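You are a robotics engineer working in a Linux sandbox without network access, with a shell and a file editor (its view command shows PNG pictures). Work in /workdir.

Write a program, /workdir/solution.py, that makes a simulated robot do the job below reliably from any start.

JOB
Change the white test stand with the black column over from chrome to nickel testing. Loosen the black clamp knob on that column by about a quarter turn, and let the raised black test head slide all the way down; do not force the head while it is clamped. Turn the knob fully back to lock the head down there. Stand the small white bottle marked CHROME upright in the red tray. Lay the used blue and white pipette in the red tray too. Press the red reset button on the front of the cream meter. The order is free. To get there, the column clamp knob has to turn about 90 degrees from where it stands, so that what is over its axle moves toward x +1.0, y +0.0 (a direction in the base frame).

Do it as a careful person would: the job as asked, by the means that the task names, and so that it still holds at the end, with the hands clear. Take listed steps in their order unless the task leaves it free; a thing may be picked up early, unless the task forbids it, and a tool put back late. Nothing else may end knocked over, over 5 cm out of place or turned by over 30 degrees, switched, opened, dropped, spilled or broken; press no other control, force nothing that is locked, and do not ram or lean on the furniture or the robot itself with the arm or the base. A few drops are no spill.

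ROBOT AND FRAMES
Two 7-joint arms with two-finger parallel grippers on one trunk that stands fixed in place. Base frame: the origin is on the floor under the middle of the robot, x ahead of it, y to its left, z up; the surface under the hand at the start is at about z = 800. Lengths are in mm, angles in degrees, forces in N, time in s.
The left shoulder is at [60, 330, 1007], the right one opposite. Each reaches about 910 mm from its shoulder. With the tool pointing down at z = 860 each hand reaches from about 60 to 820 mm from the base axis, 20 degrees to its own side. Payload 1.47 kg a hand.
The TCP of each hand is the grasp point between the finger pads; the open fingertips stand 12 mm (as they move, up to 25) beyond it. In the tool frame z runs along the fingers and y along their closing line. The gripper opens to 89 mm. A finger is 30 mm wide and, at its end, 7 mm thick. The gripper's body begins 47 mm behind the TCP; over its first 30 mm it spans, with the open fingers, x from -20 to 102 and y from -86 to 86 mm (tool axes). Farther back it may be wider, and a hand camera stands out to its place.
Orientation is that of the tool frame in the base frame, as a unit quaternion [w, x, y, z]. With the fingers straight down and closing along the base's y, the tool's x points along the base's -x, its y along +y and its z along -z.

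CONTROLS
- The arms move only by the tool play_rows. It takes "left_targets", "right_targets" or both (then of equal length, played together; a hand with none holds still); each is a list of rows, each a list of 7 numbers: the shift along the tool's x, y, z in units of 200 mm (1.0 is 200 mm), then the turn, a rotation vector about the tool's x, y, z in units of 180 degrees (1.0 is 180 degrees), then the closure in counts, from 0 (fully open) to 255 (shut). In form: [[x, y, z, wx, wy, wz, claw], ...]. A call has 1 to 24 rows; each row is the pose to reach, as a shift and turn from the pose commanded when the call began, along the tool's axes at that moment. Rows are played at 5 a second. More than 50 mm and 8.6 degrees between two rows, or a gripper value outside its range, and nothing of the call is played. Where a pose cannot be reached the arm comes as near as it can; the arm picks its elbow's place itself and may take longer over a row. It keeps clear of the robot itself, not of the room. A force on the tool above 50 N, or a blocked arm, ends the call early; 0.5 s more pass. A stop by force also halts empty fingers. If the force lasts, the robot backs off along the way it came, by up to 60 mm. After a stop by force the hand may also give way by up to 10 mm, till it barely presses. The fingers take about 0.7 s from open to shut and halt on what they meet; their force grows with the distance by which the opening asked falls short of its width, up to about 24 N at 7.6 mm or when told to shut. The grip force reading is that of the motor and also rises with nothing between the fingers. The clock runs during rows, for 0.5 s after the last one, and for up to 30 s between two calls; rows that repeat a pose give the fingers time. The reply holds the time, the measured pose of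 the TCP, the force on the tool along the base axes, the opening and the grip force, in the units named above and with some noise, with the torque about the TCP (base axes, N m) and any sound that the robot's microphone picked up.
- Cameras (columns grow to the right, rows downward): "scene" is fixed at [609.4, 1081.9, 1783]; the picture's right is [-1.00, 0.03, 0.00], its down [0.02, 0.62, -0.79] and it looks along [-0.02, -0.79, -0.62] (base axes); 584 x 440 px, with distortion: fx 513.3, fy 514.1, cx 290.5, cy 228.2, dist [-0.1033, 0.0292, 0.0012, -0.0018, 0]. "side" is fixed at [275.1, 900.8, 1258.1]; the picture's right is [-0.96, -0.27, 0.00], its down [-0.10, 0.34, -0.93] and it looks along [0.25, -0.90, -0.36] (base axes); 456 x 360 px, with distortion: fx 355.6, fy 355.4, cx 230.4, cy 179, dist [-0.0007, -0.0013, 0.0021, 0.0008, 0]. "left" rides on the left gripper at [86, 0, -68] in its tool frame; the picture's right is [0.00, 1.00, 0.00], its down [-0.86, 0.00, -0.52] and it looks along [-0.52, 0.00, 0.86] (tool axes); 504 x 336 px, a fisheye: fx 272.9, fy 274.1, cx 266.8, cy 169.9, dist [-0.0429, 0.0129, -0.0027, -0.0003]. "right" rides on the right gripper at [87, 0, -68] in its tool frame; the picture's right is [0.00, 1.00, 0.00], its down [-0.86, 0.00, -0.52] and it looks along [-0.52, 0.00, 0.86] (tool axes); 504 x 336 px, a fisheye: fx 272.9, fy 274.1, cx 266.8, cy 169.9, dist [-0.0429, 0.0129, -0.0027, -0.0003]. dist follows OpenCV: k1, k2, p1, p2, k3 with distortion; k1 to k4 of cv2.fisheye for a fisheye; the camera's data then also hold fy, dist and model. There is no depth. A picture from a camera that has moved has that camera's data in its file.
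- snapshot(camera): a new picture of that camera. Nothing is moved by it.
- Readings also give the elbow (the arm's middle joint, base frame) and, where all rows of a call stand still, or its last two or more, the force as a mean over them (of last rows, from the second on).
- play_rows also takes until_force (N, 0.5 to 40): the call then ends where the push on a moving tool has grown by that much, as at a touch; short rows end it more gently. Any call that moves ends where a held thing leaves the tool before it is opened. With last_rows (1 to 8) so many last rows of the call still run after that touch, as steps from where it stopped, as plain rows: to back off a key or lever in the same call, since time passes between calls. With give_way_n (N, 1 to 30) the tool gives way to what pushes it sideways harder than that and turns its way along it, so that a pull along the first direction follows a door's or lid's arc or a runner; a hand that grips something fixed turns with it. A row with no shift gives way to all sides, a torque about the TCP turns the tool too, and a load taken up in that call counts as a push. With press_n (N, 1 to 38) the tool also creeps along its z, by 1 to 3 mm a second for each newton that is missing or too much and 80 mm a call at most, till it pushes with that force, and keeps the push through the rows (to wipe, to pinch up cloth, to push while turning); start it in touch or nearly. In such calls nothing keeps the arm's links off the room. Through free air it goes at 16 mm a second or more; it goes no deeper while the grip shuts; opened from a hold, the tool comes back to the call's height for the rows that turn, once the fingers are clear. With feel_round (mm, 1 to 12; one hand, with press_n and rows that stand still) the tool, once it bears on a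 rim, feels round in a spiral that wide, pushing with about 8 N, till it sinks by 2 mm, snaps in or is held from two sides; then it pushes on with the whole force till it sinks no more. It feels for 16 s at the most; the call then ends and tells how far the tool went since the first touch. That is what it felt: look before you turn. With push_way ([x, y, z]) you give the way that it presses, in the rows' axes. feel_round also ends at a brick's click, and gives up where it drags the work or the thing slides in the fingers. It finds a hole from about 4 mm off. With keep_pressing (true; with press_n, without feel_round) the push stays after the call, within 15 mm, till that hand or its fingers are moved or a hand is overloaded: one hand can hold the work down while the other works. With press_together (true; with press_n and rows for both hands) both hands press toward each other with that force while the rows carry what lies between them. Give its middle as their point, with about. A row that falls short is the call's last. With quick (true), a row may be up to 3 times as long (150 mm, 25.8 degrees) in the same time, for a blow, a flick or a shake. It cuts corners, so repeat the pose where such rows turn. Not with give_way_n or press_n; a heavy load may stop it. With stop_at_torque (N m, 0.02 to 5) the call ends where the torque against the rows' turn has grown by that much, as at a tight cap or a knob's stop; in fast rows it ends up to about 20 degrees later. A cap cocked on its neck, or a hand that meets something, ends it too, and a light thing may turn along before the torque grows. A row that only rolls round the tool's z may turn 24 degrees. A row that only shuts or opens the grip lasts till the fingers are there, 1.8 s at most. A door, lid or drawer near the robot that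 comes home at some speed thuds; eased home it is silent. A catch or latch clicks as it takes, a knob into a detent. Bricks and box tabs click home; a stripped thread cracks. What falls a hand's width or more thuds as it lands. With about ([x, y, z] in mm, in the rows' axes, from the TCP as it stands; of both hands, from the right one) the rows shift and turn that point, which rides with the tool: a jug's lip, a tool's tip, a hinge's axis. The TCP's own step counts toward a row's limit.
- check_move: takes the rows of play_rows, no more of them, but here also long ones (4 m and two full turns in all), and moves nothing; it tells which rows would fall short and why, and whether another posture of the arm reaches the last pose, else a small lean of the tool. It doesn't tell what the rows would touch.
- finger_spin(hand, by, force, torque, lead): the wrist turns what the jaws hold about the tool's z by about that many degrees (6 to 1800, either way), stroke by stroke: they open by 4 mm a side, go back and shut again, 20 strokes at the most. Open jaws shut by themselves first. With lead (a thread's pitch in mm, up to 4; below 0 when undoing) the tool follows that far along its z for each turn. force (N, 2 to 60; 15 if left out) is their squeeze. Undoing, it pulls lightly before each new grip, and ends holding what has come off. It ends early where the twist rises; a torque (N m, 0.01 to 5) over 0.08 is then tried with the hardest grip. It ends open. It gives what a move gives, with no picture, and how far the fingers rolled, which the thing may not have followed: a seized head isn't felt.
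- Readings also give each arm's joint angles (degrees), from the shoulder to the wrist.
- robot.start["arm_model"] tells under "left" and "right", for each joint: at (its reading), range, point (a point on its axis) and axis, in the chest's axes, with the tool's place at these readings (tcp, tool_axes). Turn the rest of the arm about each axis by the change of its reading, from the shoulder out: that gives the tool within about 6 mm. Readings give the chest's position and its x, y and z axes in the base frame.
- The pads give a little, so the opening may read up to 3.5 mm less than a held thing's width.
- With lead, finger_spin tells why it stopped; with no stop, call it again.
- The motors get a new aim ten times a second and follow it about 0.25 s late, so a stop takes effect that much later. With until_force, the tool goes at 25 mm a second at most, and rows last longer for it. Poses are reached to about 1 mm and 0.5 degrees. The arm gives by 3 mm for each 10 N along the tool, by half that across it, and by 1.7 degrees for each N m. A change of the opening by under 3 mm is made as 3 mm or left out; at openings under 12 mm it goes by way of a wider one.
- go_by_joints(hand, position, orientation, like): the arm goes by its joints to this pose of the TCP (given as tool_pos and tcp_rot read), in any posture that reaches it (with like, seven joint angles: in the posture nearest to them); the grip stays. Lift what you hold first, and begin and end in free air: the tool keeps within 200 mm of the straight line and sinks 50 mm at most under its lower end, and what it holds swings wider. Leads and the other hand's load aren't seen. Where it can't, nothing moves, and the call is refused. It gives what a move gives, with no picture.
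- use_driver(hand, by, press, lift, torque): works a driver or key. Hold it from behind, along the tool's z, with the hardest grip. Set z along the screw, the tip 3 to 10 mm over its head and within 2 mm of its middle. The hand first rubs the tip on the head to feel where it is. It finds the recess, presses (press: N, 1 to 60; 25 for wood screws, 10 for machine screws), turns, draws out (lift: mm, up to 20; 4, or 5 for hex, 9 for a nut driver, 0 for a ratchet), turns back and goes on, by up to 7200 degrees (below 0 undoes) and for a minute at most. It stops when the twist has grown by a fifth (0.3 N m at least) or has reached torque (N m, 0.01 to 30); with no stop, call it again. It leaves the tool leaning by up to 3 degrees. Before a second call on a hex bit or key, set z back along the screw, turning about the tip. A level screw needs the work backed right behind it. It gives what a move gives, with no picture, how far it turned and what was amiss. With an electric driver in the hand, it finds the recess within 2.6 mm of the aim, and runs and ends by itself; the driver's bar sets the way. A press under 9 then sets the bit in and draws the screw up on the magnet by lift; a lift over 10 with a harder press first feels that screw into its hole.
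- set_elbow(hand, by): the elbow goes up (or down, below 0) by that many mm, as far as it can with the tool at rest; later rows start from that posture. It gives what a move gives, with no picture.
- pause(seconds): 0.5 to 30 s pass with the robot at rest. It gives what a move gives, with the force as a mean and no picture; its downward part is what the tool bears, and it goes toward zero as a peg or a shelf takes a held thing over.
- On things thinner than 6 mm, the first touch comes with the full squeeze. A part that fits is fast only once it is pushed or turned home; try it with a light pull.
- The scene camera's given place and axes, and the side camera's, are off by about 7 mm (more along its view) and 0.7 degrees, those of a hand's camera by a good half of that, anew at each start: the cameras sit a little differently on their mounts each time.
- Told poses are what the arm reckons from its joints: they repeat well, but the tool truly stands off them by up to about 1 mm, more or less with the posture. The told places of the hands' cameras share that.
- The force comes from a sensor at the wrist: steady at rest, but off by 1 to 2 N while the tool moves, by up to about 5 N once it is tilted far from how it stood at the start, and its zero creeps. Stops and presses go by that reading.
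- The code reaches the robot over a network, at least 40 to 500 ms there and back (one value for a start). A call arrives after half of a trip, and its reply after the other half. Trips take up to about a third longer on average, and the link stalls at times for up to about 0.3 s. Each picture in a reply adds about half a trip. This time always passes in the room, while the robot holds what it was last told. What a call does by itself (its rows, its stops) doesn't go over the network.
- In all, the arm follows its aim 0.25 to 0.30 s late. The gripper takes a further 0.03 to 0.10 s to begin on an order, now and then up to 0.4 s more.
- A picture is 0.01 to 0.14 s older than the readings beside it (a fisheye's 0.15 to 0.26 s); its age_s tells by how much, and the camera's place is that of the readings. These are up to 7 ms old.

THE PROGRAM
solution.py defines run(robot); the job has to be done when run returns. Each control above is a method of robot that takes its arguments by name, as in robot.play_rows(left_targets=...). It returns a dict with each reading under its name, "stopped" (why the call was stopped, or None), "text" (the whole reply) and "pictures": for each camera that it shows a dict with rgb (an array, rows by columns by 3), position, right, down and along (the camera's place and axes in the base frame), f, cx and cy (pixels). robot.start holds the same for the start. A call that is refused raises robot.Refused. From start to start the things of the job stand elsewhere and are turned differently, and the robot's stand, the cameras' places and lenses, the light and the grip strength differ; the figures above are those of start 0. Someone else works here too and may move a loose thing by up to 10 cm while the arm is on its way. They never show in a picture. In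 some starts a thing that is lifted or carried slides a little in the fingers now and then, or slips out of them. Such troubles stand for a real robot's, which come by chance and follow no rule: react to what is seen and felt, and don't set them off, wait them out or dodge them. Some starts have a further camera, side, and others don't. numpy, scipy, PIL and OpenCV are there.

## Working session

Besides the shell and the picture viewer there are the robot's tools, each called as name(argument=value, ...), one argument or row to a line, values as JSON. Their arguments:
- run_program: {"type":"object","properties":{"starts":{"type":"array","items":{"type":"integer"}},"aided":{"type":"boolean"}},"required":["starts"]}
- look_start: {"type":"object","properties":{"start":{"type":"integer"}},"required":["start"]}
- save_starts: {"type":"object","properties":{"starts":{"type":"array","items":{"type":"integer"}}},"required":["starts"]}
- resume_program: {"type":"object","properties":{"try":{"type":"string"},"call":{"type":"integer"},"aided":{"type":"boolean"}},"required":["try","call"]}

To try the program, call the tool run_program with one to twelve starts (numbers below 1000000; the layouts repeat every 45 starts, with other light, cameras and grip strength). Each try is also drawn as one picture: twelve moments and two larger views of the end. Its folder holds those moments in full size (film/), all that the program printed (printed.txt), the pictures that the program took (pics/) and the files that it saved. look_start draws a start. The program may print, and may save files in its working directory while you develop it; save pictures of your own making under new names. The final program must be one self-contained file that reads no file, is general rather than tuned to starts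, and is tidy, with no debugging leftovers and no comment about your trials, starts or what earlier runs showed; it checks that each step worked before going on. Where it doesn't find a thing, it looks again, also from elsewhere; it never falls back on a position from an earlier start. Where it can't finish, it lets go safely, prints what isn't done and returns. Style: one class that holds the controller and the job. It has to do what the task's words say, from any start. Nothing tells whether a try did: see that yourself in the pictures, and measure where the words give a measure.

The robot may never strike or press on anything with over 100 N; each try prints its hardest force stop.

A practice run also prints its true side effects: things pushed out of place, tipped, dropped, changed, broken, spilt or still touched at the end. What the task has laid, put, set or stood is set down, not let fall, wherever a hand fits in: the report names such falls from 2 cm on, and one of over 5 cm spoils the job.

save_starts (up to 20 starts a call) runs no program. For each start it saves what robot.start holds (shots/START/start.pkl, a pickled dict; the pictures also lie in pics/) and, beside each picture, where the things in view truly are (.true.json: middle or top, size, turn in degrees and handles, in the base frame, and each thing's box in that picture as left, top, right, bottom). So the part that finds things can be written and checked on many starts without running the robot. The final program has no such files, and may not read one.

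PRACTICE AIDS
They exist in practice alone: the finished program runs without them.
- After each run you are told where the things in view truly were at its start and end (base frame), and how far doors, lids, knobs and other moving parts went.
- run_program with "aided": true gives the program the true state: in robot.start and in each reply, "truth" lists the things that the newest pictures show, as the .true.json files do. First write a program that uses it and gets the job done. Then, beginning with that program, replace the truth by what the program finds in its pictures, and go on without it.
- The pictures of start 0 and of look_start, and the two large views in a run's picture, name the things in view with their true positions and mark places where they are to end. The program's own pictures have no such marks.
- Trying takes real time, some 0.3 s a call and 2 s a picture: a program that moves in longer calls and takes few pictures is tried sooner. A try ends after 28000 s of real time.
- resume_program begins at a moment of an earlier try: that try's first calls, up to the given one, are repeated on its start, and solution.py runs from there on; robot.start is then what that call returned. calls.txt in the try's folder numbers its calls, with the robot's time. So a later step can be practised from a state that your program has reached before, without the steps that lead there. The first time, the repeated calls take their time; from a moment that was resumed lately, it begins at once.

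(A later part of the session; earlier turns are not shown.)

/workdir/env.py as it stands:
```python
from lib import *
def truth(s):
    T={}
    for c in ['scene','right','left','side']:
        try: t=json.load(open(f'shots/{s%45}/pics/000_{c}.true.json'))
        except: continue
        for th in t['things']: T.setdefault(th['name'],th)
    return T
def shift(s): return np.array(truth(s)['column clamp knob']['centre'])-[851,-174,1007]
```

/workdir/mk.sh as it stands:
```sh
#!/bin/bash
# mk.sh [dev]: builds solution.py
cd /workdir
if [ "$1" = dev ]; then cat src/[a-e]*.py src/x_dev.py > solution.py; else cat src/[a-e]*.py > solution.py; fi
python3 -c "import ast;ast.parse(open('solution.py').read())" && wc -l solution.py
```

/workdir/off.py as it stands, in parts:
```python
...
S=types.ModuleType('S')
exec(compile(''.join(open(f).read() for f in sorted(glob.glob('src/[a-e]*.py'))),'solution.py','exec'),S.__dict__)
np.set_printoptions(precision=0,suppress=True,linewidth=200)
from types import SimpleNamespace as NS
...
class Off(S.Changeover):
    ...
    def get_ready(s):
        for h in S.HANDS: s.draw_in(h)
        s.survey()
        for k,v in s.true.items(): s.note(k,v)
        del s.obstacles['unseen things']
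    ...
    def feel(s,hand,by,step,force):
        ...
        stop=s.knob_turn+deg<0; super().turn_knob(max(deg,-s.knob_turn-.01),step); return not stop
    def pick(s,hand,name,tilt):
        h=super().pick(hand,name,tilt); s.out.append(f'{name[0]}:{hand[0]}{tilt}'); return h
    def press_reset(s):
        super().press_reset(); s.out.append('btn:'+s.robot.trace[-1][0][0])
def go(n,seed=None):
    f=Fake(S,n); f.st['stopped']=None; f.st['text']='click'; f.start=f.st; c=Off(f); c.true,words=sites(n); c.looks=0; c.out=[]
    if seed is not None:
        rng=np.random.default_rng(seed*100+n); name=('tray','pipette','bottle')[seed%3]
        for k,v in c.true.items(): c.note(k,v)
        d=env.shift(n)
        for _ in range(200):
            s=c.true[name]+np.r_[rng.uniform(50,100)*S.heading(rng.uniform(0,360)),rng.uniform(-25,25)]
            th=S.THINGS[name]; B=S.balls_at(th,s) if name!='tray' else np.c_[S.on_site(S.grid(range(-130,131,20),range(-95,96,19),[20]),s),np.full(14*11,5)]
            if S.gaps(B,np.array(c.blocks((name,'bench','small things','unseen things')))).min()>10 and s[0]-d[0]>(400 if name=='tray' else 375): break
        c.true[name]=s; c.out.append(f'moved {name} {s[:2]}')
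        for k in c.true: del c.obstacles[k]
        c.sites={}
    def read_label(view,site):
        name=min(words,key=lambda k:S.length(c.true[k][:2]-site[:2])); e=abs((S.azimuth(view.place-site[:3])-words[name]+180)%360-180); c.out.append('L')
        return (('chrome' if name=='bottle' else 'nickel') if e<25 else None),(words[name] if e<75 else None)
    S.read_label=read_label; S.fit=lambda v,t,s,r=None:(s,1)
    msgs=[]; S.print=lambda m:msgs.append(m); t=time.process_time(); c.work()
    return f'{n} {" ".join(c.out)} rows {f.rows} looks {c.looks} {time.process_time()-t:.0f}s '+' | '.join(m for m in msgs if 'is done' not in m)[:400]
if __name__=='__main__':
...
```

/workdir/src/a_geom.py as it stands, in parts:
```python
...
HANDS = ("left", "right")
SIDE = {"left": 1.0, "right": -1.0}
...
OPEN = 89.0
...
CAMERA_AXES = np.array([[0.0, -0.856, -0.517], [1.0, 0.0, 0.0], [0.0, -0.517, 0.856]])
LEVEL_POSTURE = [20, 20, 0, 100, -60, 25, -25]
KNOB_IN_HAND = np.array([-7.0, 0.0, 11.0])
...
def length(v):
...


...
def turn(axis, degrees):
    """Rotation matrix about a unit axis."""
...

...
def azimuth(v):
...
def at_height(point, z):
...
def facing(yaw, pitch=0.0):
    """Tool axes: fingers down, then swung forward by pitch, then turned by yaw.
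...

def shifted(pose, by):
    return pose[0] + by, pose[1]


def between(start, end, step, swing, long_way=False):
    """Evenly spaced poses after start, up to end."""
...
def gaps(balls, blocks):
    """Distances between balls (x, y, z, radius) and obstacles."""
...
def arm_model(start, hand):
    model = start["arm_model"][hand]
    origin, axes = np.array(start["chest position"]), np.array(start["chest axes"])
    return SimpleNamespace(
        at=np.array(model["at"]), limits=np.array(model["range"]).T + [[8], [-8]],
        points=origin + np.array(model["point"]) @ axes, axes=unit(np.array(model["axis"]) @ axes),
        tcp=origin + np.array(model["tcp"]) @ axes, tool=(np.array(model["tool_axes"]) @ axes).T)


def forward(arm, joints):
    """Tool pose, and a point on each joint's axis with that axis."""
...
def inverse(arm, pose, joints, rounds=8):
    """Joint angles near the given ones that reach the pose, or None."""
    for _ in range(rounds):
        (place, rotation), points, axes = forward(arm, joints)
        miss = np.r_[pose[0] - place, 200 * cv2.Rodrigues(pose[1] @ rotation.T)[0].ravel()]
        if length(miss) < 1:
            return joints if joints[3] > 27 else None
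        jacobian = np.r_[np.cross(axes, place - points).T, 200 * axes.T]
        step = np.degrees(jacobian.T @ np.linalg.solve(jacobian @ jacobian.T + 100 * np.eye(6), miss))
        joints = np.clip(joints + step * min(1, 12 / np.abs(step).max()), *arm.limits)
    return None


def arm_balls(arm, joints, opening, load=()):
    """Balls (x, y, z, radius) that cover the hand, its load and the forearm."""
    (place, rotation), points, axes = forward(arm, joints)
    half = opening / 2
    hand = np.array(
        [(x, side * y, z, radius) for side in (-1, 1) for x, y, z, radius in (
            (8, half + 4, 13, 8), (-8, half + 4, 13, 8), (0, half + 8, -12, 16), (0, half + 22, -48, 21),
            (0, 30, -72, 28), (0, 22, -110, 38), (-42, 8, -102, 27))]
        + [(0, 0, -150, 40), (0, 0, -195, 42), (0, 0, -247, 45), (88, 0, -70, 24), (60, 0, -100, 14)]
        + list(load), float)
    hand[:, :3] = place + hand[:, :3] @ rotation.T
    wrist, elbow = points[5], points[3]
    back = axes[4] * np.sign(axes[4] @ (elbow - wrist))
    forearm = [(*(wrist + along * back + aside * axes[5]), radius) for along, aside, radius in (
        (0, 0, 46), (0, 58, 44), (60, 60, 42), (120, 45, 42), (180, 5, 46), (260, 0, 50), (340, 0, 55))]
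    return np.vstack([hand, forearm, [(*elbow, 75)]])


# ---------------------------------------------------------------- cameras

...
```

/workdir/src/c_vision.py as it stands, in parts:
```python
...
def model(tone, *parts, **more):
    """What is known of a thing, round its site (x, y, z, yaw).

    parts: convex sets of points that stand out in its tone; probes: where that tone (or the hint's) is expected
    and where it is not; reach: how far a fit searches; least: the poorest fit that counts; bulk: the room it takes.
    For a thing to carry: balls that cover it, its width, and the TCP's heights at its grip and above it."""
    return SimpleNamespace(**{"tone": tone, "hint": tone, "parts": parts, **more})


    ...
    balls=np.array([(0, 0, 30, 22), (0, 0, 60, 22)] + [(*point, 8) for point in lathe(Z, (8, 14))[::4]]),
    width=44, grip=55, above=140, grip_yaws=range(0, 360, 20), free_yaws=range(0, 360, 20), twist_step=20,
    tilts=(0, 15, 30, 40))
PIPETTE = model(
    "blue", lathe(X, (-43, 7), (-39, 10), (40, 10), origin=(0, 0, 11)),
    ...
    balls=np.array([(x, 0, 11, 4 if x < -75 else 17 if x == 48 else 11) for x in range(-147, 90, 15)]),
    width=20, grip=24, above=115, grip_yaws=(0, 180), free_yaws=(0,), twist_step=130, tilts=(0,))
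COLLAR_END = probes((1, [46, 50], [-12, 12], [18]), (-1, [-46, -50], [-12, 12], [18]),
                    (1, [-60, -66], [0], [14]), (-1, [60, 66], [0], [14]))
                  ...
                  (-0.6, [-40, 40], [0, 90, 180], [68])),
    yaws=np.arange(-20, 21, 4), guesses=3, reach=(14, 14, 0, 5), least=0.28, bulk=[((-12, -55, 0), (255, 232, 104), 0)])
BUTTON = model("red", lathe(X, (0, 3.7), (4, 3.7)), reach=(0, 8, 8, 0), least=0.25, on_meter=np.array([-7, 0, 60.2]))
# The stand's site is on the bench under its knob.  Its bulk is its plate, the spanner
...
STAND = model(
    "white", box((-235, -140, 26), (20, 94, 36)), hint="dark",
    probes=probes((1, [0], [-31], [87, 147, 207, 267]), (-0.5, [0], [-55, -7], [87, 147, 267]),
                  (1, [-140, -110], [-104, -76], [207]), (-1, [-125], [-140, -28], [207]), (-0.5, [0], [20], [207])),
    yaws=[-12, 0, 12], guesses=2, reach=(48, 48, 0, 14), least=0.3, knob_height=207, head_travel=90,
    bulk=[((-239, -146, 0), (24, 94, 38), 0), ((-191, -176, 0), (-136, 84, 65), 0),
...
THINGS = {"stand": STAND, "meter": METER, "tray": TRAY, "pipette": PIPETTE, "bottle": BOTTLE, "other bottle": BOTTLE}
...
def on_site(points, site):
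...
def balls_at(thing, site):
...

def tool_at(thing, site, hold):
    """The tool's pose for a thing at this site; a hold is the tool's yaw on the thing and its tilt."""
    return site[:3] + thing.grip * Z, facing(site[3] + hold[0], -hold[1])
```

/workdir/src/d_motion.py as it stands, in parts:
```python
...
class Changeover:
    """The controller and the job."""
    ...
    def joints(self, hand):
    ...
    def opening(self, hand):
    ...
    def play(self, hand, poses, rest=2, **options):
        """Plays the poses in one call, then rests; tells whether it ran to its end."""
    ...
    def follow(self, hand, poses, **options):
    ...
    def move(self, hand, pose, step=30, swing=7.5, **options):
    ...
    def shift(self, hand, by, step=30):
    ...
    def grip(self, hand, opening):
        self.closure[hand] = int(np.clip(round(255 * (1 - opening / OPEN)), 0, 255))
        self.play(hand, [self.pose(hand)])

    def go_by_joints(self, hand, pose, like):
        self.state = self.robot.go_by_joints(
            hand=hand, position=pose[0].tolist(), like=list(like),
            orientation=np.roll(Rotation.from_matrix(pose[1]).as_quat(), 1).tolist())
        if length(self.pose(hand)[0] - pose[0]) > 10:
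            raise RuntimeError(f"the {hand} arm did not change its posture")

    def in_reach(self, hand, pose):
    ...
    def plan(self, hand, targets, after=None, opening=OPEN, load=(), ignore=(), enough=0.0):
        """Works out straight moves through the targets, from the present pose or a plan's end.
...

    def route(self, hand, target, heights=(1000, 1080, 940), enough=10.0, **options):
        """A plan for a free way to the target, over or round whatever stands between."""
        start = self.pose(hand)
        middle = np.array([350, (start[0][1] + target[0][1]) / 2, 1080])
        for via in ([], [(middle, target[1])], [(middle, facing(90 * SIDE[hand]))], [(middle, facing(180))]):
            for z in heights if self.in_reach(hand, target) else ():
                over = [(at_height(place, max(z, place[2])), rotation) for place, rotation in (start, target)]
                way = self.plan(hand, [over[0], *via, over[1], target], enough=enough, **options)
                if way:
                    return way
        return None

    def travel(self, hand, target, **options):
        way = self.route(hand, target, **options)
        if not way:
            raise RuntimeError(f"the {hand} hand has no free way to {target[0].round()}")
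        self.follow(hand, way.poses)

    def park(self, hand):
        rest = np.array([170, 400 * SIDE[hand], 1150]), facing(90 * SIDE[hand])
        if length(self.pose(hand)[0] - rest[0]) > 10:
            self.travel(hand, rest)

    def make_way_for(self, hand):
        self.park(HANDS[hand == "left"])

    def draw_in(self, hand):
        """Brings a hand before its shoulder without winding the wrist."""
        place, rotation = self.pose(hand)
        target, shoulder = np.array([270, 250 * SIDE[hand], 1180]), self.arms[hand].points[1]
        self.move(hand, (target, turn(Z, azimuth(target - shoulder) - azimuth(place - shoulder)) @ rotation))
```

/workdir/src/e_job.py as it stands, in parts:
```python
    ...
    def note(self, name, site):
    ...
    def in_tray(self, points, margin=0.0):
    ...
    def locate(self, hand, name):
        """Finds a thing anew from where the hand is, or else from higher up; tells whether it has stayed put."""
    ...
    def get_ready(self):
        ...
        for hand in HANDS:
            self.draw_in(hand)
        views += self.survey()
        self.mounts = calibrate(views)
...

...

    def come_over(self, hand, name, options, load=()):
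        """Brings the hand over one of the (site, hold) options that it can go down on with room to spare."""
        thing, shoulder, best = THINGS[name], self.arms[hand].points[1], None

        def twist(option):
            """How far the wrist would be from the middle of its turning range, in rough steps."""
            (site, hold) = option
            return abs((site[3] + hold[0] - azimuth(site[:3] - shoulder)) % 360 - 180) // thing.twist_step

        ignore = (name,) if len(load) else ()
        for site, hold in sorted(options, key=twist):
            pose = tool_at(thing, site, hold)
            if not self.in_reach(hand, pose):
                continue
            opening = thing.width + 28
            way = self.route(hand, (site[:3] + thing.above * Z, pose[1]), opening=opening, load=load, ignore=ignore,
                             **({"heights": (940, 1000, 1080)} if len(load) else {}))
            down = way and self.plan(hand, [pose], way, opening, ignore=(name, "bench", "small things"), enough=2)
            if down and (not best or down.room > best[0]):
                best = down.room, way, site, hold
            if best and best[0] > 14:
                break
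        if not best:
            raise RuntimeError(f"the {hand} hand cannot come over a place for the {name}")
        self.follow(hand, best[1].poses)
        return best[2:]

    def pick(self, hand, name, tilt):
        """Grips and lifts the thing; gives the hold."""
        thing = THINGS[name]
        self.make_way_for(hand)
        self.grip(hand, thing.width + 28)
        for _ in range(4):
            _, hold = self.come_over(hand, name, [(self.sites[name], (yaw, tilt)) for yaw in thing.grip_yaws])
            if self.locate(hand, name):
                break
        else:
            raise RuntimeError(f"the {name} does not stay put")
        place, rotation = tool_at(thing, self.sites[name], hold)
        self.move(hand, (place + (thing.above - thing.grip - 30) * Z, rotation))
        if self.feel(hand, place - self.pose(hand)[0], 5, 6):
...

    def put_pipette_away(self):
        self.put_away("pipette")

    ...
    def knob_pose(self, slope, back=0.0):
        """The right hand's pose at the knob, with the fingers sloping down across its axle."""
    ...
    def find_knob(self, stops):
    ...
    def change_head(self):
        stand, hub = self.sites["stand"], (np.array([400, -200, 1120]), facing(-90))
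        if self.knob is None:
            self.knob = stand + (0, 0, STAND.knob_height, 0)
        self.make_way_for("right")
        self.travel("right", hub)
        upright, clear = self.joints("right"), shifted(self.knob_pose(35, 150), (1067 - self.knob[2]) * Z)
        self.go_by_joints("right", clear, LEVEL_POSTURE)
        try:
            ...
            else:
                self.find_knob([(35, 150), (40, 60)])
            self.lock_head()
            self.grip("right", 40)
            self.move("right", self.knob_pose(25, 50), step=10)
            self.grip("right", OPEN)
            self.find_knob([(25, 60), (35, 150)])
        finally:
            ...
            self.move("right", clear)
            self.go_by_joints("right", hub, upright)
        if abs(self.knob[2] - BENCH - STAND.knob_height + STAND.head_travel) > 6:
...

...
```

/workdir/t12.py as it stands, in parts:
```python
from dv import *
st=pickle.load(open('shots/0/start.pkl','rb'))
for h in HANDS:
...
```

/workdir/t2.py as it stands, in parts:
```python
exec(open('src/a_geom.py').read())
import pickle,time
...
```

```bash
cd /workdir && python3 - <<'E'
def sub(f,a,b,end=None):
    s=open(f).read(); i=s.index(a); j=s.index(end,i) if end else i+len(a); open(f,'w').write(s[:i]+b+s[j:])
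G,V,M,J='src/a_geom.py','src/c_vision.py','src/d_motion.py','src/e_job.py'
sub(G,'def arm_balls(','''def hand_balls(pose, opening, load=()):
    """Balls (x, y, z, radius) that cover the hand and its load."""
    half = opening / 2
    reach = np.sqrt(55 ** 2 - (half - 9) ** 2) - 42
    finger = [(x, half + 4, z + reach, 8) for x in (-8, 8) for z in (3, -12, -28)]
    finger += [(0, half + 16, reach - 44, 13), (0, 41 + 0.7 * half, 1.9 * reach - 70, 12),
               (0, 27, -72, 28), (0, 22, -110, 38), (-42, 8, -102, 27)]
    balls = np.array([(x, side * y, z, radius) for x, y, z, radius in finger for side in (-1, 1)]
                     + [(0, 0, -150, 40), (0, 0, -195, 42), (0, 0, -247, 45), (88, 0, -70, 24), (60, 0, -100, 14)]
                     + list(load), float)
    return np.c_[pose[0] + balls[:, :3] @ pose[1].T, balls[:, 3]]


def arm_balls(arm, joints, opening, load=()):
    """Balls that cover the hand, its load and the forearm."""
    pose, points, axes = forward(arm, joints)
    wrist, elbow = points[5], points[3]
    back = axes[4] * np.sign(axes[4] @ (elbow - wrist))
    forearm = [(*(wrist + along * back + aside * axes[5]), radius) for along, aside, radius in (
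        (0, 0, 46), (0, 58, 44), (60, 60, 42), (120, 45, 42), (180, 5, 46), (260, 0, 50), (340, 0, 55))]
    return np.vstack([hand_balls(pose, opening, load), forearm, [(*elbow, 75)]])


''','# ---------------------------------------------------------------- cameras')
sub(G,'LEVEL_POSTURE =','USUAL_POSTURE = [21, -21, 0, 113, 0, 88, -69]\nLEVEL_POSTURE =')
sub(G,'def shifted(','''def hub(hand):
    """The pose in free air from which a hand sets out."""
    return np.array([400, 200 * SIDE[hand], 1120]), facing(90 * SIDE[hand])


def shifted(''')
sub(V,'    For a thing to carry','''    For a thing to carry: balls that cover it, its width, the opening and the TCP's height for coming at it,
    and groups of holds (the tool's poses on it), the plainest group first."""
''','    return SimpleNamespace')
sub(V,'    width=44,','''    width=44, opening=70, above=140, free_yaws=range(0, 360, 20), twist_step=20,
    holds=[[(55 * Z, facing(yaw, -tilt)) for yaw in range(0, 360, 20)] for tilt in (0, 15, 30, 40)])
''','PIPETTE = model')
sub(V,'    width=20,','''    width=20, opening=34, above=115, free_yaws=(0,), twist_step=130,
    holds=[[(along * X + 11 * Z + turn(X, lean) @ (0, 0, 16.5 + 0.2 * abs(lean)), turn(X, lean) @ facing(yaw))
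            for along in alongs for lean in leans for yaw in (0, 180)]
           for alongs, leans in (([0], [0]), ([0, -22, 16], [0, 10, -10]))])
''','COLLAR_END =')
sub(V,'bulk=[((-12, -55, 0), (255, 232, 104), 0)])','\n    bulk=[((-10, -55, 0), (255, 232, 76), 0), ((-2, -55, 0), (255, 232, 104), 0)])')
sub(V,'least=0.28, \n','least=0.28,\n')
sub(V,'def tool_at(','''def tool_at(site, hold):
    return on_site(hold[0], site), turn(Z, site[3]) @ hold[1]
''','\n')
s=open(V).read(); i=s.index('''\n    """The tool's pose for a thing at this site'''); open(V,'w').write(s[:i].rstrip()+'\n\n')
sub(M,'    def route(','''    def route(self, hand, target, heights=(1000, 1080, 940), enough=10.0, **options):
        """A plan for a free way to the target, over or round whatever stands between."""
        start, tilts = self.pose(hand), not len(options.get("load", ()))
        for detour in range(2 + tilts) if self.in_reach(hand, target) else ():
            for z in heights:
                over = [(at_height(place, max(z, place[2])), rotation) for place, rotation in (start, target)]
                near = [(np.r_[min(place[0], 400), place[1:]], rotation) for place, rotation in over]
                via = ([], near, [near[0], hub(hand), near[1]])[detour]
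                way = self.plan(hand, [over[0], *via, over[1], target], enough=enough, **options)
                if way:
                    return way
        return None

    def travel(self, hand, *targets, **options):
        """Takes the hand to the first of the targets that it has a free way to."""
        for target in targets:
            way = self.route(hand, target, **options)
            if way:
                return self.follow(hand, way.poses)
        raise RuntimeError(f"the {hand} hand has no free way to {targets[0][0].round()}")

    def swung_to(self, hand, target):
        """The hand's pose at this place with the wrist wound as it is now."""
        (place, rotation), shoulder = self.pose(hand), self.arms[hand].points[1]
        return target, turn(Z, azimuth(target - shoulder) - azimuth(place - shoulder)) @ rotation

    def gather(self, hand):
        """Takes the hand to its hub and the arm into its usual posture."""
        if np.abs(self.joints(hand) - USUAL_POSTURE).max() > 5:
            self.travel(hand, hub(hand), self.swung_to(hand, hub(hand)[0]), opening=self.opening(hand))
        if np.abs(self.joints(hand) - USUAL_POSTURE).max() > 5:
            self.go_by_joints(hand, hub(hand), USUAL_POSTURE)

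    def park(self, hand):
        rest = np.array([170, 400 * SIDE[hand], 1150]), hub(hand)[1]
        if length(self.pose(hand)[0] - rest[0]) > 10:
            self.gather(hand)
            self.travel(hand, rest)

    def set_out(self, hand):
        """Has the other hand out of the way and this one at its hub."""
        self.park(HANDS[hand == "left"])
        self.gather(hand)

@@''','    def draw_in')
s=open(M).read(); open(M,'w').write(s[:s.index('@@')])
s=open(J).read().replace('make_way_for','set_out').replace('''            self.draw_in(hand)
''','''            self.move(hand, self.swung_to(hand, np.array([270, 250 * SIDE[hand], 1180])))
''')
open(J,'w').write(s)
sub(J,'    def come_over(','''    def come_over(self, hand, name, options, load=()):
        """Brings the hand over one of the (site, hold) options that leaves it room to go down; gives that option."""
        thing, shoulder, best = THINGS[name], self.arms[hand].points[1], None
        aside = (name, "bench", "small things")
        blocks = np.array(self.blocks(aside))
        carrying = {"load": load, "ignore": (name,), "heights": (940, 1000, 1080)} if len(load) else {}

        def twist(option):
            """How far the wrist would be from the middle of its turning range, in rough steps."""
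            place, rotation = tool_at(*option)
            return abs((azimuth(rotation[:, 0]) - azimuth(place - shoulder) + 180) % 360 - 180) // thing.twist_step

        for site, hold in sorted(options, key=twist):
            pose = tool_at(site, hold)
            above = at_height(pose[0], site[2] + thing.above), pose[1]
            room = min(gaps(hand_balls(stop, thing.opening), blocks).min() for stop in (pose, above))
            if room < (best[0] + 2 if best else 3) or not self.in_reach(hand, pose):
                continue
            way = self.route(hand, above, opening=thing.opening, **carrying)
            down = way and self.plan(hand, [pose], way, thing.opening, ignore=aside, enough=3)
            if down and (not best or down.room > best[0]):
                best = down.room, way, site, hold
            if best and best[0] > 14:
                break
        if best:
            self.follow(hand, best[1].poses)
        return best and best[2:]

    def pick(self, hand, name, holds):
        """Grips and lifts the thing; gives the hold, or None where there is no room for any of them."""
        thing = THINGS[name]
        self.set_out(hand)
        self.grip(hand, thing.opening)
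        for _ in range(4):
            choice = self.come_over(hand, name, [(self.sites[name], hold) for hold in holds])
            if not choice:
                return None
            if self.locate(hand, name):
                break
        else:
            raise RuntimeError(f"the {name} does not stay put")
        above = self.pose(hand)[0][2]
        place, rotation = tool_at(self.sites[name], choice[1])
        self.move(hand, (at_height(place, above - 15), rotation))
        if self.feel(hand, place - self.pose(hand)[0], 5, 6):
            raise RuntimeError(f"the fingers met something beside the {name}")
        self.grip(hand, 0)
        if not self.holds(hand, thing.width):
            raise RuntimeError(f"the fingers missed the {name}")
        self.shift(hand, (above - place[2]) * Z, step=12)
        return choice[1]

    def put(self, hand, name, hold, spots):
        """Sets the held thing down by touch on one of the spots, and finds it there."""
        thing = THINGS[name]
        load = np.c_[(thing.balls[:, :3] - hold[0]) @ hold[1], thing.balls[:, 3]]
        for _ in range(4):
            choice = self.come_over(hand, name, [(spot + (0, 0, 0, yaw), hold) for spot in spots(name)
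                                                 for yaw in thing.free_yaws], load)
            if not choice:
                raise RuntimeError(f"the {hand} hand has no way to carry the {name}")
            site = choice[0]
            if not self.in_tray(site[:3]) or self.locate(hand, "tray"):
                break
        else:
            raise RuntimeError("the tray does not stay put")
        above = self.pose(hand)
        if self.feel(hand, tool_at(site, hold)[0] + 20 * Z - above[0], 5, 5):
            raise RuntimeError(f"the {name} met something on its way down")
        if not self.feel(hand, -30 * Z, 1.5, 4) or not self.holds(hand, thing.width):
            raise RuntimeError(f"the {name} did not touch down")
        self.grip(hand, thing.opening)
        self.note(name, site)
        self.move(hand, above, step=15)
        self.locate(hand, name)

    def is_away(self, name):
        return self.in_tray(balls_at(THINGS[name], self.sites[name])[:, :3])

    def carry(self, name, spots):
        """Carries a thing to one of the spots; tells whether a hand could."""
        ends = spots(name)
        for holds in THINGS[name].holds:
            for hand in HANDS:
                if all(any(self.in_reach(hand, shifted(tool_at(site, hold), 100 * Z)) for site in sites for hold in holds)
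                       for sites in ([self.sites[name]], ends)):
                    hold = self.pick(hand, name, holds)
                    if hold:
                        self.put(hand, name, hold, spots)
                        return True
        return False

    def put_away(self, name):
        """Carries a thing into the tray, by way of the bench where no hand reaches both."""
        if not self.is_away(name) and not self.carry(name, self.tray_spots):
            if self.carry(name, self.handover_spots):
                self.carry(name, self.tray_spots)
        if not self.is_away(name):
            raise RuntimeError(f"the {name} is not in the tray")

''','    def put_pipette_away')
s=open(J).read()
s=s.replace('''        stand, hub = self.sites["stand"], (np.array([400, -200, 1120]), facing(-90))
        if self.knob is None:
            self.knob = stand + (0, 0, STAND.knob_height, 0)
        self.set_out("right")
        self.travel("right", hub)
        upright, clear = self.joints("right"), shifted(self.knob_pose(35, 150), (1067 - self.knob[2]) * Z)
''','''        if self.knob is None:
            self.knob = self.sites["stand"] + (0, 0, STAND.knob_height, 0)
        self.set_out("right")
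        self.grip("right", OPEN)
        clear = shifted(self.knob_pose(35, 150), (1067 - self.knob[2]) * Z)
''').replace('self.go_by_joints("right", hub, upright)','self.go_by_joints("right", hub("right"), USUAL_POSTURE)')
s=s.replace('''        self.set_out(hand)
        for aside, roll''','''        self.set_out(hand)
        self.grip(hand, OPEN)
        for aside, roll''').replace('''            self.set_out(hand)
            way = self.route(hand, poised''','''            self.set_out(hand)
            self.grip(hand, OPEN)
            way = self.route(hand, poised''')
open(J,'w').write(s)
sub(M,'''        self.closure[hand] = int(''','''        closure = int(np.clip(round(255 * (1 - opening / OPEN)), 0, 255))
        if closure != self.closure[hand]:
            self.closure[hand] = closure
            self.play(hand, [self.pose(hand)])

''','    def go_by_joints')
s=open('off.py').read()
s=s.replace("for h in S.HANDS: s.draw_in(h)","for h in S.HANDS: s.move(h,s.swung_to(h,np.array([270,250*S.SIDE[h],1180])))")
s=s.replace("""    def pick(s,hand,name,tilt):
        h=super().pick(hand,name,tilt); s.out.append(f'{name[0]}:{hand[0]}{tilt}'); return h""","""    def opening(s,h): return 89*(1-s.closure[h]/255)
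    def pick(s,hand,name,holds):
        h=super().pick(hand,name,holds); s.out.append(f'{name[0]}:{hand[0]}{[x is holds for x in S.THINGS[name].holds].index(True)}'+('' if h else 'x')); return h
    def go_by_joints(s,hand,pose,like):
        if like is S.USUAL_POSTURE and S.length(s.pose(hand)[0]-pose[0])<5: s.swing=max(getattr(s,'swing',0),np.abs(s.joints(hand)-like).max())
        super().go_by_joints(hand,pose,like)""").replace("rows {f.rows}","rows {f.rows} swing {c.swing:.0f}")
open('off.py','w').write(s)
E
export OMP_NUM_THREADS=1 OPENBLAS_NUM_THREADS=1; time python3 off.py | cut -c1-250
```

```text
0 p:l0 L L L b:r0 btn:r rows 976 swing 16 looks 23 2s 
1 p:l0 L b:r0 btn:r rows 910 swing 26 looks 21 2s 
2 p:l0 L b:r0 btn:r rows 873 swing 40 looks 21 2s 
3 p:l0 L L b:r0 btn:r rows 960 swing 29 looks 22 2s 
4 p:l0 L b:r3 btn:r rows 904 swing 47 looks 21 2s 
5 p:l0 L L b:l0 btn:r rows 943 swing 23 looks 22 2s 
6 p:l0 L b:r2 btn:r rows 894 swing 131 looks 21 2s 
7 p:l0 L L b:r2 btn:r rows 978 swing 132 looks 22 2s 
8 p:l0 L b:r3 btn:r rows 900 swing 130 looks 21 2s 
9 p:l0 L L b:r0 btn:r rows 937 swing 29 looks 22 2s 
10 p:l0 L L b:l0 btn:r rows 973 swing 19 looks 22 2s 
11 p:l0 L b:r0 btn:r rows 881 swing 22 looks 21 1s 
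12 p:l0 L L b:r0 btn:r rows 903 swing 24 looks 22 2s 
13 p:l0 L L b:r0 btn:r rows 967 swing 25 looks 22 2s 
14 p:l0 L b:r0 btn:r rows 873 swing 16 looks 21 2s 
15 p:l0 L L b:r0 btn:r rows 900 swing 21 looks 22 2s 
16 p:l0 L L b:r0 btn:r rows 938 swing 25 looks 22 2s 
17 p:l0 L L b:r0 btn:r rows 905 swing 21 looks 22 2s 
18 p:l0 L b:r1 btn:r rows 894 swing 17 looks 21 2s 
19 p:l0 L b:r0 btn:r rows 873 swing 23 looks 21 2s 
20 p:l0 L b:l0 btn:r rows 971 swing 31 looks 21 2s 
21 p:l0 L L b:l0 btn:r rows 964 swing 21 looks 22 2s 
22 p:l0 L L b:l0 btn:r rows 1035 swing 22 looks 22 2s 
23 p:l0 L b:r1 btn:r rows 878 swing 21 looks 21 2s 
24 p:l0 L L b:l1 btn:r rows 1008 swing 40 looks 22 2s 
25 p:l0 L b:r0 btn:r rows 916 swing 19 looks 21 3s 
26 p:l0 L b:r0 btn:r rows 865 swing 21 looks 21 3s 
27 p:l0 L b:r0 btn:r rows 881 swing 25 looks 21 2s 
28 p:l0 L L b:r0 btn:r rows 1020 swing 40 looks 22 3s 
29 p:l0 L b:r0 btn:r rows 876 swing 24 looks 21 2s 
30 p:l0 L L b:l1 btn:r rows 989 swing 31 looks 22 2s 
31 p:l0 L b:r0 btn:r rows 926 swing 24 looks 21 2s 
32 p:l0 L b:r0 btn:r rows 877 swing 19 looks 21 2s 
33 p:l0 L b:r1 btn:r rows 904 swing 33 looks 21 2s 
34 p:l0 L b:r0 btn:r rows 875 swing 26 looks 21 2s 
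35 p:l0 L b:r0x b:r1x b:r2 btn:r rows 909 swing 20 looks 21 2s 
36 p:l0 L b:r0 btn:r rows 869 swing 21 looks 21 2s 
37 p:l0 L b:l1 btn:r rows 936 swing 32 looks 21 2s 
38 p:l0 L L b:l0 btn:r rows 956 swing 23 looks 22 2s 
39 p:l0 L b:r0 btn:r rows 875 swing 24 looks 21 2s 
40 p:l0 L b:l0 btn:r rows 900 swing 21 looks 21 1s 
41 p:l0 L b:r1 btn:r rows 897 swing 27 looks 21 1s 
42 p:l0 L L b:l1 btn:r rows 994 swing 39 looks 22 2s 
43 p:l0 L b:r1 btn:r rows 883 swing 24 looks 21 2s 
44 p:l0 L L L b:l0 btn:r rows 1069 swing 22 looks 23 3s 
real	0m46.871s
user	1m24.625s
sys	0m0.243s
```

```bash
cd /workdir && export OMP_NUM_THREADS=1 OPENBLAS_NUM_THREADS=1; python3 - <<'E'
from off import *
r=S.Changeover.follow
def f(s,h,p,**k):
    r(s,h,p,**k)
    if h=='right': print(sys._getframe(1).f_code.co_name,len(p),s.pose(h)[0],s.joints(h))
S.Changeover.follow=f
go(7)
E
```

```text
move 4 [ 270. -250. 1180.] [  65.  -48.  -19.  116.  -15.  110. -127.]
travel 14 [ 400. -200. 1120.] [ 45. -23. -18. 113.  -7.  89. -62.]
travel 13 [ 170. -400. 1150.] [ 15. -66. -13. 128. -13. 117. -86.]
travel 13 [ 400. -200. 1120.] [ 21. -21.   0. 113.   0.  88. -69.]
travel 11 [ 330. -350. 1180.] [  31.  -44.  -16.  117.  -17.   99. -140.]
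travel 13 [ 330.  -50. 1180.] [  45.  -18.    4.  102.   -5.   91. -132.]
travel 26 [ 442.  -60. 1097.] [ -1. -27.  37. 126.  -3.  50.  38.]
travel 12 [ 442. -340. 1097.] [  0. -43.  -2. 144.  -0.  48.  -1.]
travel 15 [ 400. -200. 1120.] [ 30. -21.  -7. 113.  -2.  88. -67.]
travel 13 [ 170. -400. 1150.] [ 15. -66. -13. 128. -13. 117. -86.]
travel 13 [ 400. -200. 1120.] [ 21. -21.   0. 113.   0.  88. -69.]
read_from 40 [ 540. -284.  899.] [-15.  -2.  19. 137.  11.  29. 156.]
read_from 40 [ 400. -200. 1120.] [ 20. -21.   0. 113.   0.  88. -69.]
read_from 18 [ 539. -279.  899.] [  26.   -2.  -19.  137.   -9.   29. -160.]
read_from 18 [ 400. -200. 1120.] [ 21. -21.   0. 113.  -0.  88. -69.]
come_over 21 [ 498. -544.  940.] [-29.  -9.   4. 143. -22.  18.  33.]
move 1 [ 498. -544.  925.] [-30.  -8.   4. 144. -24.  15.  36.]
move 3 [ 498. -544.  855.] [-36.   4.   5. 143. -54.   6.  62.]
move 8 [ 498. -544.  940.] [-31.  -9.   6. 143. -21.  18.  33.]
come_over 32 [414. 339. 944.] [ 34.  48.  44.  74. -47.  43.  26.]
move 3 [414. 339. 879.] [ 35.  52.  40.  77. -51.  36.  30.]
move 1 [414. 339. 859.] [ 35.  53.  39.  77. -52.  34.  31.]
move 6 [414. 339. 944.] [ 34.  48.  44.  74. -47.  43.  26.]
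travel 22 [ 400. -200. 1120.] [-83.  42. 132. 111. -31.  99. -38.]
press_reset 17 [538.  -5. 921.] [  32.   11.    7.  120.  -44.   31. -105.]
move 2 [553.  -5. 891.] [  31.   16.    5.  118.  -48.   28. -102.]
move 6 [591.  -6. 872.] [  30.   23.    4.  112.  -49.   26. -104.]
move 3 [558.  -5. 871.] [  32.   19.    4.  118.  -51.   26. -100.]
move 3 [538.  -5. 941.] [  31.    9.    8.  119.  -41.   33. -108.]
travel 16 [ 400. -200. 1120.] [ 21. -21.   0. 113.   0.  88. -69.]
move 3 [ 722. -138. 1097.] [ 20.  14.   0.  99. -60.  31. -21.]
move 5 [ 798. -154. 1051.] [ 15.  30.   2.  81. -50.  32. -34.]
move 6 [ 782. -154. 1007.] [  37.   32.  -20.   98. -134.   43.   65.]
move 1 [ 792. -156. 1007.] [  37.   34.  -20.   96. -134.   42.   65.]
move 7 [ 841. -164. 1007.] [  32.   42.  -20.   82. -132.   36.   63.]
move 9 [ 841. -164. 1007.] [  37.   44.  -27.   82. -131.   33.   66.]
move 1 [ 844. -164. 1004.] [ 12.  44.   5.  65. -43.  36. -44.]
move 3 [ 844. -164.  934.] [ 14.  47.   1.  70. -47.  29. -37.]
move 1 [ 844. -164.  924.] [ 14.  48.   1.  70. -48.  28. -36.]
move 1 [ 844. -164.  925.] [ 14.  48.   1.  70. -48.  28. -36.]
move 7 [ 844. -164.  924.] [ 15.  48.  -1.  70. -46.  28. -36.]
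move 7 [ 844. -164.  924.] [ 16.  48.  -3.  70. -44.  27. -37.]
move 6 [ 798. -156.  942.] [ 51.  49. -52.  87. -84.   1.  30.]
move 1 [ 789. -154.  946.] [ 53.  47. -53.  89. -85.   1.  31.]
move 5 [ 722. -138. 1007.] [ 50.  22. -36. 104. -61.  17. -10.]
move 5 [ 722. -138. 1157.] [ 46.  13. -28.  94. -42.  32. -36.]
travel 13 [ 170. -400. 1150.] [ 15. -66. -13. 128. -13. 117. -86.]
```

```bash
cd /workdir && cat > ed.py <<'E'
def sub(f,a,b,end=None):
    s=open(f).read(); assert s.count(a)>=1,a; i=s.index(a); j=s.index(end,i) if end else i+len(a); open(f,'w').write(s[:i]+b+s[j:])
G,C,V,L,M,J=('src/'+n+'.py' for n in ('a_geom','b_calib','c_vision','c_xlabel','d_motion','e_job'))
E
python3 - <<'E'
from ed import *
sub(G,'[400, 200 * SIDE[hand], 1120]','[360, 200 * SIDE[hand], 1150]')
sub(G,'return joints if joints[3] > 27 else None','return joints if 27 < joints[3] < 152 and abs(joints[5]) > 10 else None')
sub(J,'''self.knob_pose(25, 50), step=10)''','''self.knob_pose(40, 60), step=10)''')
sub(J,'[(25, 60), (35, 150)]','[(40, 60), (40, 150)]')
sub(J,'self.find_knob([(35, 150), (40, 60)])','self.find_knob([(40, 150), (40, 60)])')
from dv import *
st=pickle.load(open('shots/0/start.pkl','rb'))
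for h in HANDS: print(inverse(arm_model(st,h),hub(h),np.array([22,-27,0,113,0,95,-66.]),40))
E
```

```text
[ 22.7 -26.7   0.5 112.1   0.2  94.5 -66.8]
[ 22.7 -26.6   0.5 112.1   0.2  94.6 -66.8]
```

```bash
cd /workdir && python3 - <<'E'
from ed import *
sub(G,'[21, -21, 0, 113, 0, 88, -69]','[23, -27, 0, 112, 0, 95, -67]')
sub('off.py','''        super().go_by_joints(hand,pose,like)''','''        q0=s.joints(hand); super().go_by_joints(hand,pose,like); q1=s.joints(hand); B=np.array(s.blocks(('unseen things',)))
        s.gap=min([getattr(s,'gap',999)]+[S.gaps(S.arm_balls(s.arms[hand],q0+f*(q1-q0),89)[:-1],B).min() for f in np.linspace(0,1,12)])''')
sub('off.py','swing {c.swing:.0f}','swing {c.swing:.0f} gap {c.gap:.0f}')
E
sed -i 's/return joints if 27 < joints\[3\] < 152 and abs(joints\[5\]) > 10 else None/return joints if rounds > 8 or 27 < joints[3] < 152 and abs(joints[5]) > 10 else None/' src/a_geom.py
export OMP_NUM_THREADS=1 OPENBLAS_NUM_THREADS=1; python3 off.py | cut -c1-200 | awk '{printf "%s | ", $0} NR%2==0{print ""}'; sed -i 's/rounds > 8 or //' src/a_geom.py; sed -i 's/^def go(n,seed=None):/def go(n,seed=None):/; s/^np.set_printoptions(precision=0/_inv=S.inverse\n&/' off.py
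python3 - <<'E'
from ed import *
sub('off.py',"exec(compile(''.join(open(f).read() for f in sorted(glob.glob('src/[a-e]*.py'))),","exec(compile(''.join(open(f).read() for f in sorted(glob.glob('src/[a-e]*.py'))).replace('joints if 27 <','joints if rounds > 8 or 27 <'),")
E
./mk.sh dev
```

```text
0 p:l0 L L L b:r0 btn:r rows 972 swing 13 gap 19 looks 23 2s  | 1 p:l0 L b:r0 btn:r rows 903 swing 29 gap 19 looks 21 2s  | 
2 p:l0 L b:r0 btn:r rows 868 swing 35 gap 16 looks 21 1s  | 3 p:l0 L L b:r0 btn:r rows 954 swing 25 gap 19 looks 22 2s  | 
4 p:l0 L b:r3 btn:r rows 900 swing 138 gap 18 looks 21 2s  | 5 p:l0 L L b:l0 btn:r rows 941 swing 19 gap 17 looks 22 2s  | 
6 p:l0 L b:r2 btn:r b:r2 b:r2 b:r2 rows 1921 swing 14 gap 17 looks 50 6s Could not stand the chrome bottle in the tray yet: the right hand has no way to carry the bottle | Could not stand the chrome b | 7 p:l0 L L b:r2 btn:r rows 977 swing 138 gap 19 looks 22 2s  | 
8 p:l0 L b:r3 btn:r rows 897 swing 151 gap 16 looks 21 2s  | 9 p:l0 L b:r0x b:r1x b:l2 btn:r rows 934 swing 81 gap 16 looks 21 13s  | 
10 p:l0 L L b:l0 btn:r b:l0 b:l0 b:l0 rows 2063 swing 15 gap 16 looks 51 9s Could not stand the chrome bottle in the tray yet: the left hand has no way to carry the bottle | Could not stand the chrome | 11 p:l0 L b:r0x b:r1 btn:r rows 884 swing 24 gap 16 looks 21 9s  | 
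12 p:l0 L b:r0x b:l1 btn:r rows 939 swing 54 gap 16 looks 21 11s  | 13 p:l0 L b:r0x b:r1 btn:r rows 937 swing 31 gap 18 looks 21 6s  | 
14 p:l0 L b:r0 btn:r p:l0 p:l0 p:l0 rows 1958 swing 13 gap 16 looks 50 5s Could not lay the pipette in the tray yet: the left hand has no way to carry the pipette | Could not lay the pipette in the tr | 15 p:l0 L b:r0x b:l1 btn:r rows 934 swing 17 gap 17 looks 21 4s  | 
16 p:l0 L L b:r0 btn:r rows 931 swing 21 gap 19 looks 22 2s  | 17 p:l0 L b:r0x b:l1 btn:r rows 918 swing 17 gap 16 looks 21 4s  | 
18 p:l0 L b:r1 btn:r rows 924 swing 21 gap 16 looks 21 2s  | 19 p:l0 L b:r0x b:r1 btn:r rows 919 swing 138 gap 17 looks 21 5s  | 
20 p:l0 L b:l0 btn:r b:l0 b:l0 b:l0 rows 2033 swing 27 gap 18 looks 50 10s Could not stand the chrome bottle in the tray yet: the left hand has no way to carry the bottle | Could not stand the chrome  | 21 p:l0 L b:l0 btn:r p:l0 b:l0 p:l0 b:l0 p:l0 b:l0 rows 3171 swing 17 gap 16 looks 79 14s Could not lay the pipette in the tray yet: the left hand has no way to carry the pipette | Could not stand the | 
22 p:l0 L L b:l0 btn:r p:l0 b:l0 p:l0 b:l0 p:l0 b:l0 rows 3187 swing 17 gap 16 looks 80 57s Could not lay the pipette in the tray yet: the left hand has no way to carry the pipette | Could not stand t | 23 p:l0 L b:r1 btn:r rows 884 swing 47 gap 19 looks 21 2s  | 
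24 p:l0 L b:l1 btn:r rows 954 swing 13 gap 18 looks 21 5s  | 25 p:l0 L b:r0 btn:r rows 937 swing 15 gap 17 looks 21 3s  | 
26 p:l0 L b:r0 btn:r rows 862 swing 17 gap 20 looks 21 2s  | 27 p:l0 L b:r0 btn:r rows 884 swing 24 gap 17 looks 21 1s  | 
28 p:l0 L L b:r0 btn:r rows 1001 swing 50 gap 19 looks 22 2s  | 29 p:l0 L b:r0x b:r1 btn:r rows 942 swing 137 gap 17 looks 21 12s  | 
30 p:l0 L b:l1 btn:r rows 928 swing 17 gap 18 looks 21 8s  | 31 p:l0 L b:r0 btn:r rows 918 swing 20 gap 17 looks 21 2s  | 
32 p:l0 L b:r0 btn:r rows 873 swing 15 gap 20 looks 21 2s  | 33 p:l0 L b:r1 btn:r rows 891 swing 15 gap 18 looks 21 3s  | 
34 p:l0 L b:r0x b:r1x b:l2 btn:r p:l0 p:l0 p:l0 rows 2046 swing 87 gap 16 looks 50 19s Could not lay the pipette in the tray yet: the left hand has no way to carry the pipette | Could not lay the pipe | 35 p:l0 L b:r0x b:r1x b:r2 btn:r p:l0 p:l0 p:l0 rows 1990 swing 16 gap 16 looks 50 6s Could not lay the pipette in the tray yet: the left hand has no way to carry the pipette | Could not lay the pipet | 
36 p:l0 L b:r0 btn:r rows 871 swing 17 gap 16 looks 21 1s  | 37 p:l0 L b:l1 btn:r rows 925 swing 27 gap 19 looks 21 1s  | 
38 p:l0 L L b:l0 btn:r rows 948 swing 24 gap 17 looks 22 1s  | 39 p:l0 L b:r0 btn:r rows 869 swing 20 gap 18 looks 21 2s  | 
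40 p:l0 L b:l0 btn:r p:l0 b:l0 p:l0 b:l0 p:l0 b:l0 rows 3045 swing 17 gap 17 looks 79 9s Could not lay the pipette in the tray yet: the left hand has no way to carry the pipette | Could not stand the  | 41 p:l0 L b:r1 btn:r rows 891 swing 23 gap 19 looks 21 2s  | 
42 p:l0 L b:l1 btn:r rows 950 swing 42 gap 16 looks 21 6s  | 43 p:l0 L b:r1 btn:r rows 879 swing 20 gap 17 looks 21 2s  | 
44 p:l0 L L L b:l0 btn:r rows 1099 swing 19 gap 19 looks 23 3s  | 1231 solution.py
```

run_program(
  starts=[45,46],
)

```text
start 45: the program ran to its end; ended at 315 s after 136 calls; force stops 0; side effects: none; picture: runs/013_start45/film.png
truly, at the start (base frame, mm): column clamp knob middle [851.0, -174.0, 1007.0], turned to 0.0 degrees (shut 0.0, open 180.0); test head middle [770.0, -237.0, 1019.0], slid to 90.0 (shut 0.0, open 100.0); chrome electrolyte bottle middle [533.0, -157.0, 847.0], turned 48.0 degrees; reject tray top [485.0, 281.0, 804.0], turned 95.0 degrees; pipette middle [550.0, -11.0, 810.0], turned 89.0 degrees; reject tray middle [485.0, 281.0, 830.0], turned 95.0 degrees; bottle cap middle [533.0, -157.0, 888.0], turned 48.0 degrees; pipette plunger middle [551.0, 113.0, 811.0], slid to -0.0 (shut 0.0, open 15.0); end point knob middle [625.0, 31.0, 863.0], turned to 0.0 degrees (shut -60.0, open 60.0); bottle cap middle [552.0, -280.0, 888.0], turned -123.0 degrees
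truly, at the end (base frame, mm): column clamp knob middle [852.0, -174.0, 915.0], turned to -0.0 degrees (shut 0.0, open 180.0); test head middle [770.0, -237.0, 927.0], slid to -2.4 (shut 0.0, open 100.0); chrome electrolyte bottle middle [447.0, 214.0, 851.0], turned 68.0 degrees; reject tray top [485.0, 281.0, 804.0], turned 95.0 degrees; pipette middle [495.0, 270.0, 814.0], turned 126.0 degrees; bottle cap middle [447.0, 214.0, 892.0], turned 68.0 degrees; pipette plunger middle [422.0, 371.0, 815.0], slid to -0.0 (shut 0.0, open 15.0)
truly, parts that move: column clamp knob turns from 0 (shut) to 180 (open) degrees: 0 at the start, 0 to 90 on the way, -0 at the end; test head slides from 0 (shut) to 100 (open) mm: 90 at the start, -2.6 to 90 on the way, -2.4 at the end; pipette plunger slides from 0 (shut) to 15 (open) mm: -0 at the start, -0 to -0 on the way, -0 at the end; end point knob turns from -60 (shut) to 60 (open) degrees: 0 at the start, 0 to 0 on the way, -0 at the end; test cell slides from -2 (shut) to 4 (open) mm: -2 at the start, -2 to 2.6 on the way, 2.4 at the end; balance knob turns from -120 (shut) to 120 (open) degrees: 0 at the start, 0 to 0 on the way, 0 at the end; left tilt foot turns from 0 (shut) to 95 (open) degrees: -0 at the start, -0 to -0 on the way, -0 at the end; right tilt foot turns from 0 (shut) to 95 (open) degrees: -0 at the start, -0 to -0 on the way, -0 at the end
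The changeover is done.

start 46: the program ran to its end; ended at 336 s after 134 calls; force stops 0; side effects: none; picture: runs/013_start46/film.png
truly, at the start (base frame, mm): column clamp knob middle [851.0, -74.0, 1007.0], turned to 0.0 degrees (shut 0.0, open 180.0); test head middle [770.0, -137.0, 1019.0], slid to 90.0 (shut 0.0, open 100.0); chrome electrolyte bottle middle [688.0, -372.0, 847.0], turned 33.0 degrees; reject tray top [465.0, 290.0, 804.0], turned -90.0 degrees; pipette middle [470.0, -77.0, 810.0], turned 1.0 degrees; bottle cap middle [552.0, -180.0, 888.0], turned -123.0 degrees; nickel electrolyte bottle middle [552.0, -180.0, 847.0], turned -123.0 degrees; reject tray middle [465.0, 290.0, 830.0], turned -90.0 degrees; end point knob middle [625.0, 131.0, 863.0], turned to 0.0 degrees (shut -60.0, open 60.0); test cell middle [713.0, -154.0, 971.0], slid to -2.0 (shut -2.0, open 4.0); balance knob middle [624.0, 67.0, 865.0], turned to 0.0 degrees (shut -120.0, open 120.0); water beaker middle [540.0, -284.0, 831.0], turned -138.0 degrees; pipette plunger middle [594.0, -76.0, 811.0], slid to -0.0 (shut 0.0, open 15.0); right tilt foot middle [627.0, 57.0, 819.0], turned to -0.0 degrees (shut 0.0, open 95.0); waste beaker middle [535.0, -346.0, 831.0], turned -140.0 degrees
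truly, at the end (base frame, mm): column clamp knob middle [852.0, -74.0, 914.0], turned to -0.0 degrees (shut 0.0, open 180.0); test head middle [771.0, -137.0, 926.0], slid to -2.8 (shut 0.0, open 100.0); chrome electrolyte bottle middle [431.0, 212.0, 851.0], turned 113.0 degrees; reject tray top [465.0, 290.0, 804.0], turned -90.0 degrees; pipette middle [472.0, 280.0, 814.0], turned 122.0 degrees; anvil middle [478.0, -650.0, 1129.0], slid to -0.0 (shut -30.0, open 35.0); pipette plunger middle [406.0, 386.0, 815.0], slid to -0.0 (shut 0.0, open 15.0); diamond indenter middle [478.0, -650.0, 1256.0], slid to -0.0 (shut 0.0, open 5.0); handwheel middle [474.0, -650.0, 1009.0], turned to -0.0 degrees (shut -1350.0, open 1560.0)
truly, parts that move: column clamp knob turns from 0 (shut) to 180 (open) degrees: 0 at the start, 0 to 89.7 on the way, -0 at the end; test head slides from 0 (shut) to 100 (open) mm: 90 at the start, -4 to 90 on the way, -2.8 at the end; end point knob turns from -60 (shut) to 60 (open) degrees: 0 at the start, 0 to 0 on the way, 0 at the end; test cell slides from -2 (shut) to 4 (open) mm: -2 at the start, -2 to 4 on the way, 2.7 at the end; balance knob turns from -120 (shut) to 120 (open) degrees: 0 at the start, 0 to 0 on the way, 0 at the end; pipette plunger slides from 0 (shut) to 15 (open) mm: -0 at the start, -0 to -0 on the way, -0 at the end; right tilt foot turns from 0 (shut) to 95 (open) degrees: -0 at the start, -0 to -0 on the way, -0 at the end; anvil slides from -30 (shut) to 35 (open) mm: -0 at the start, -0 to -0 on the way, -0 at the end
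The changeover is done.
```

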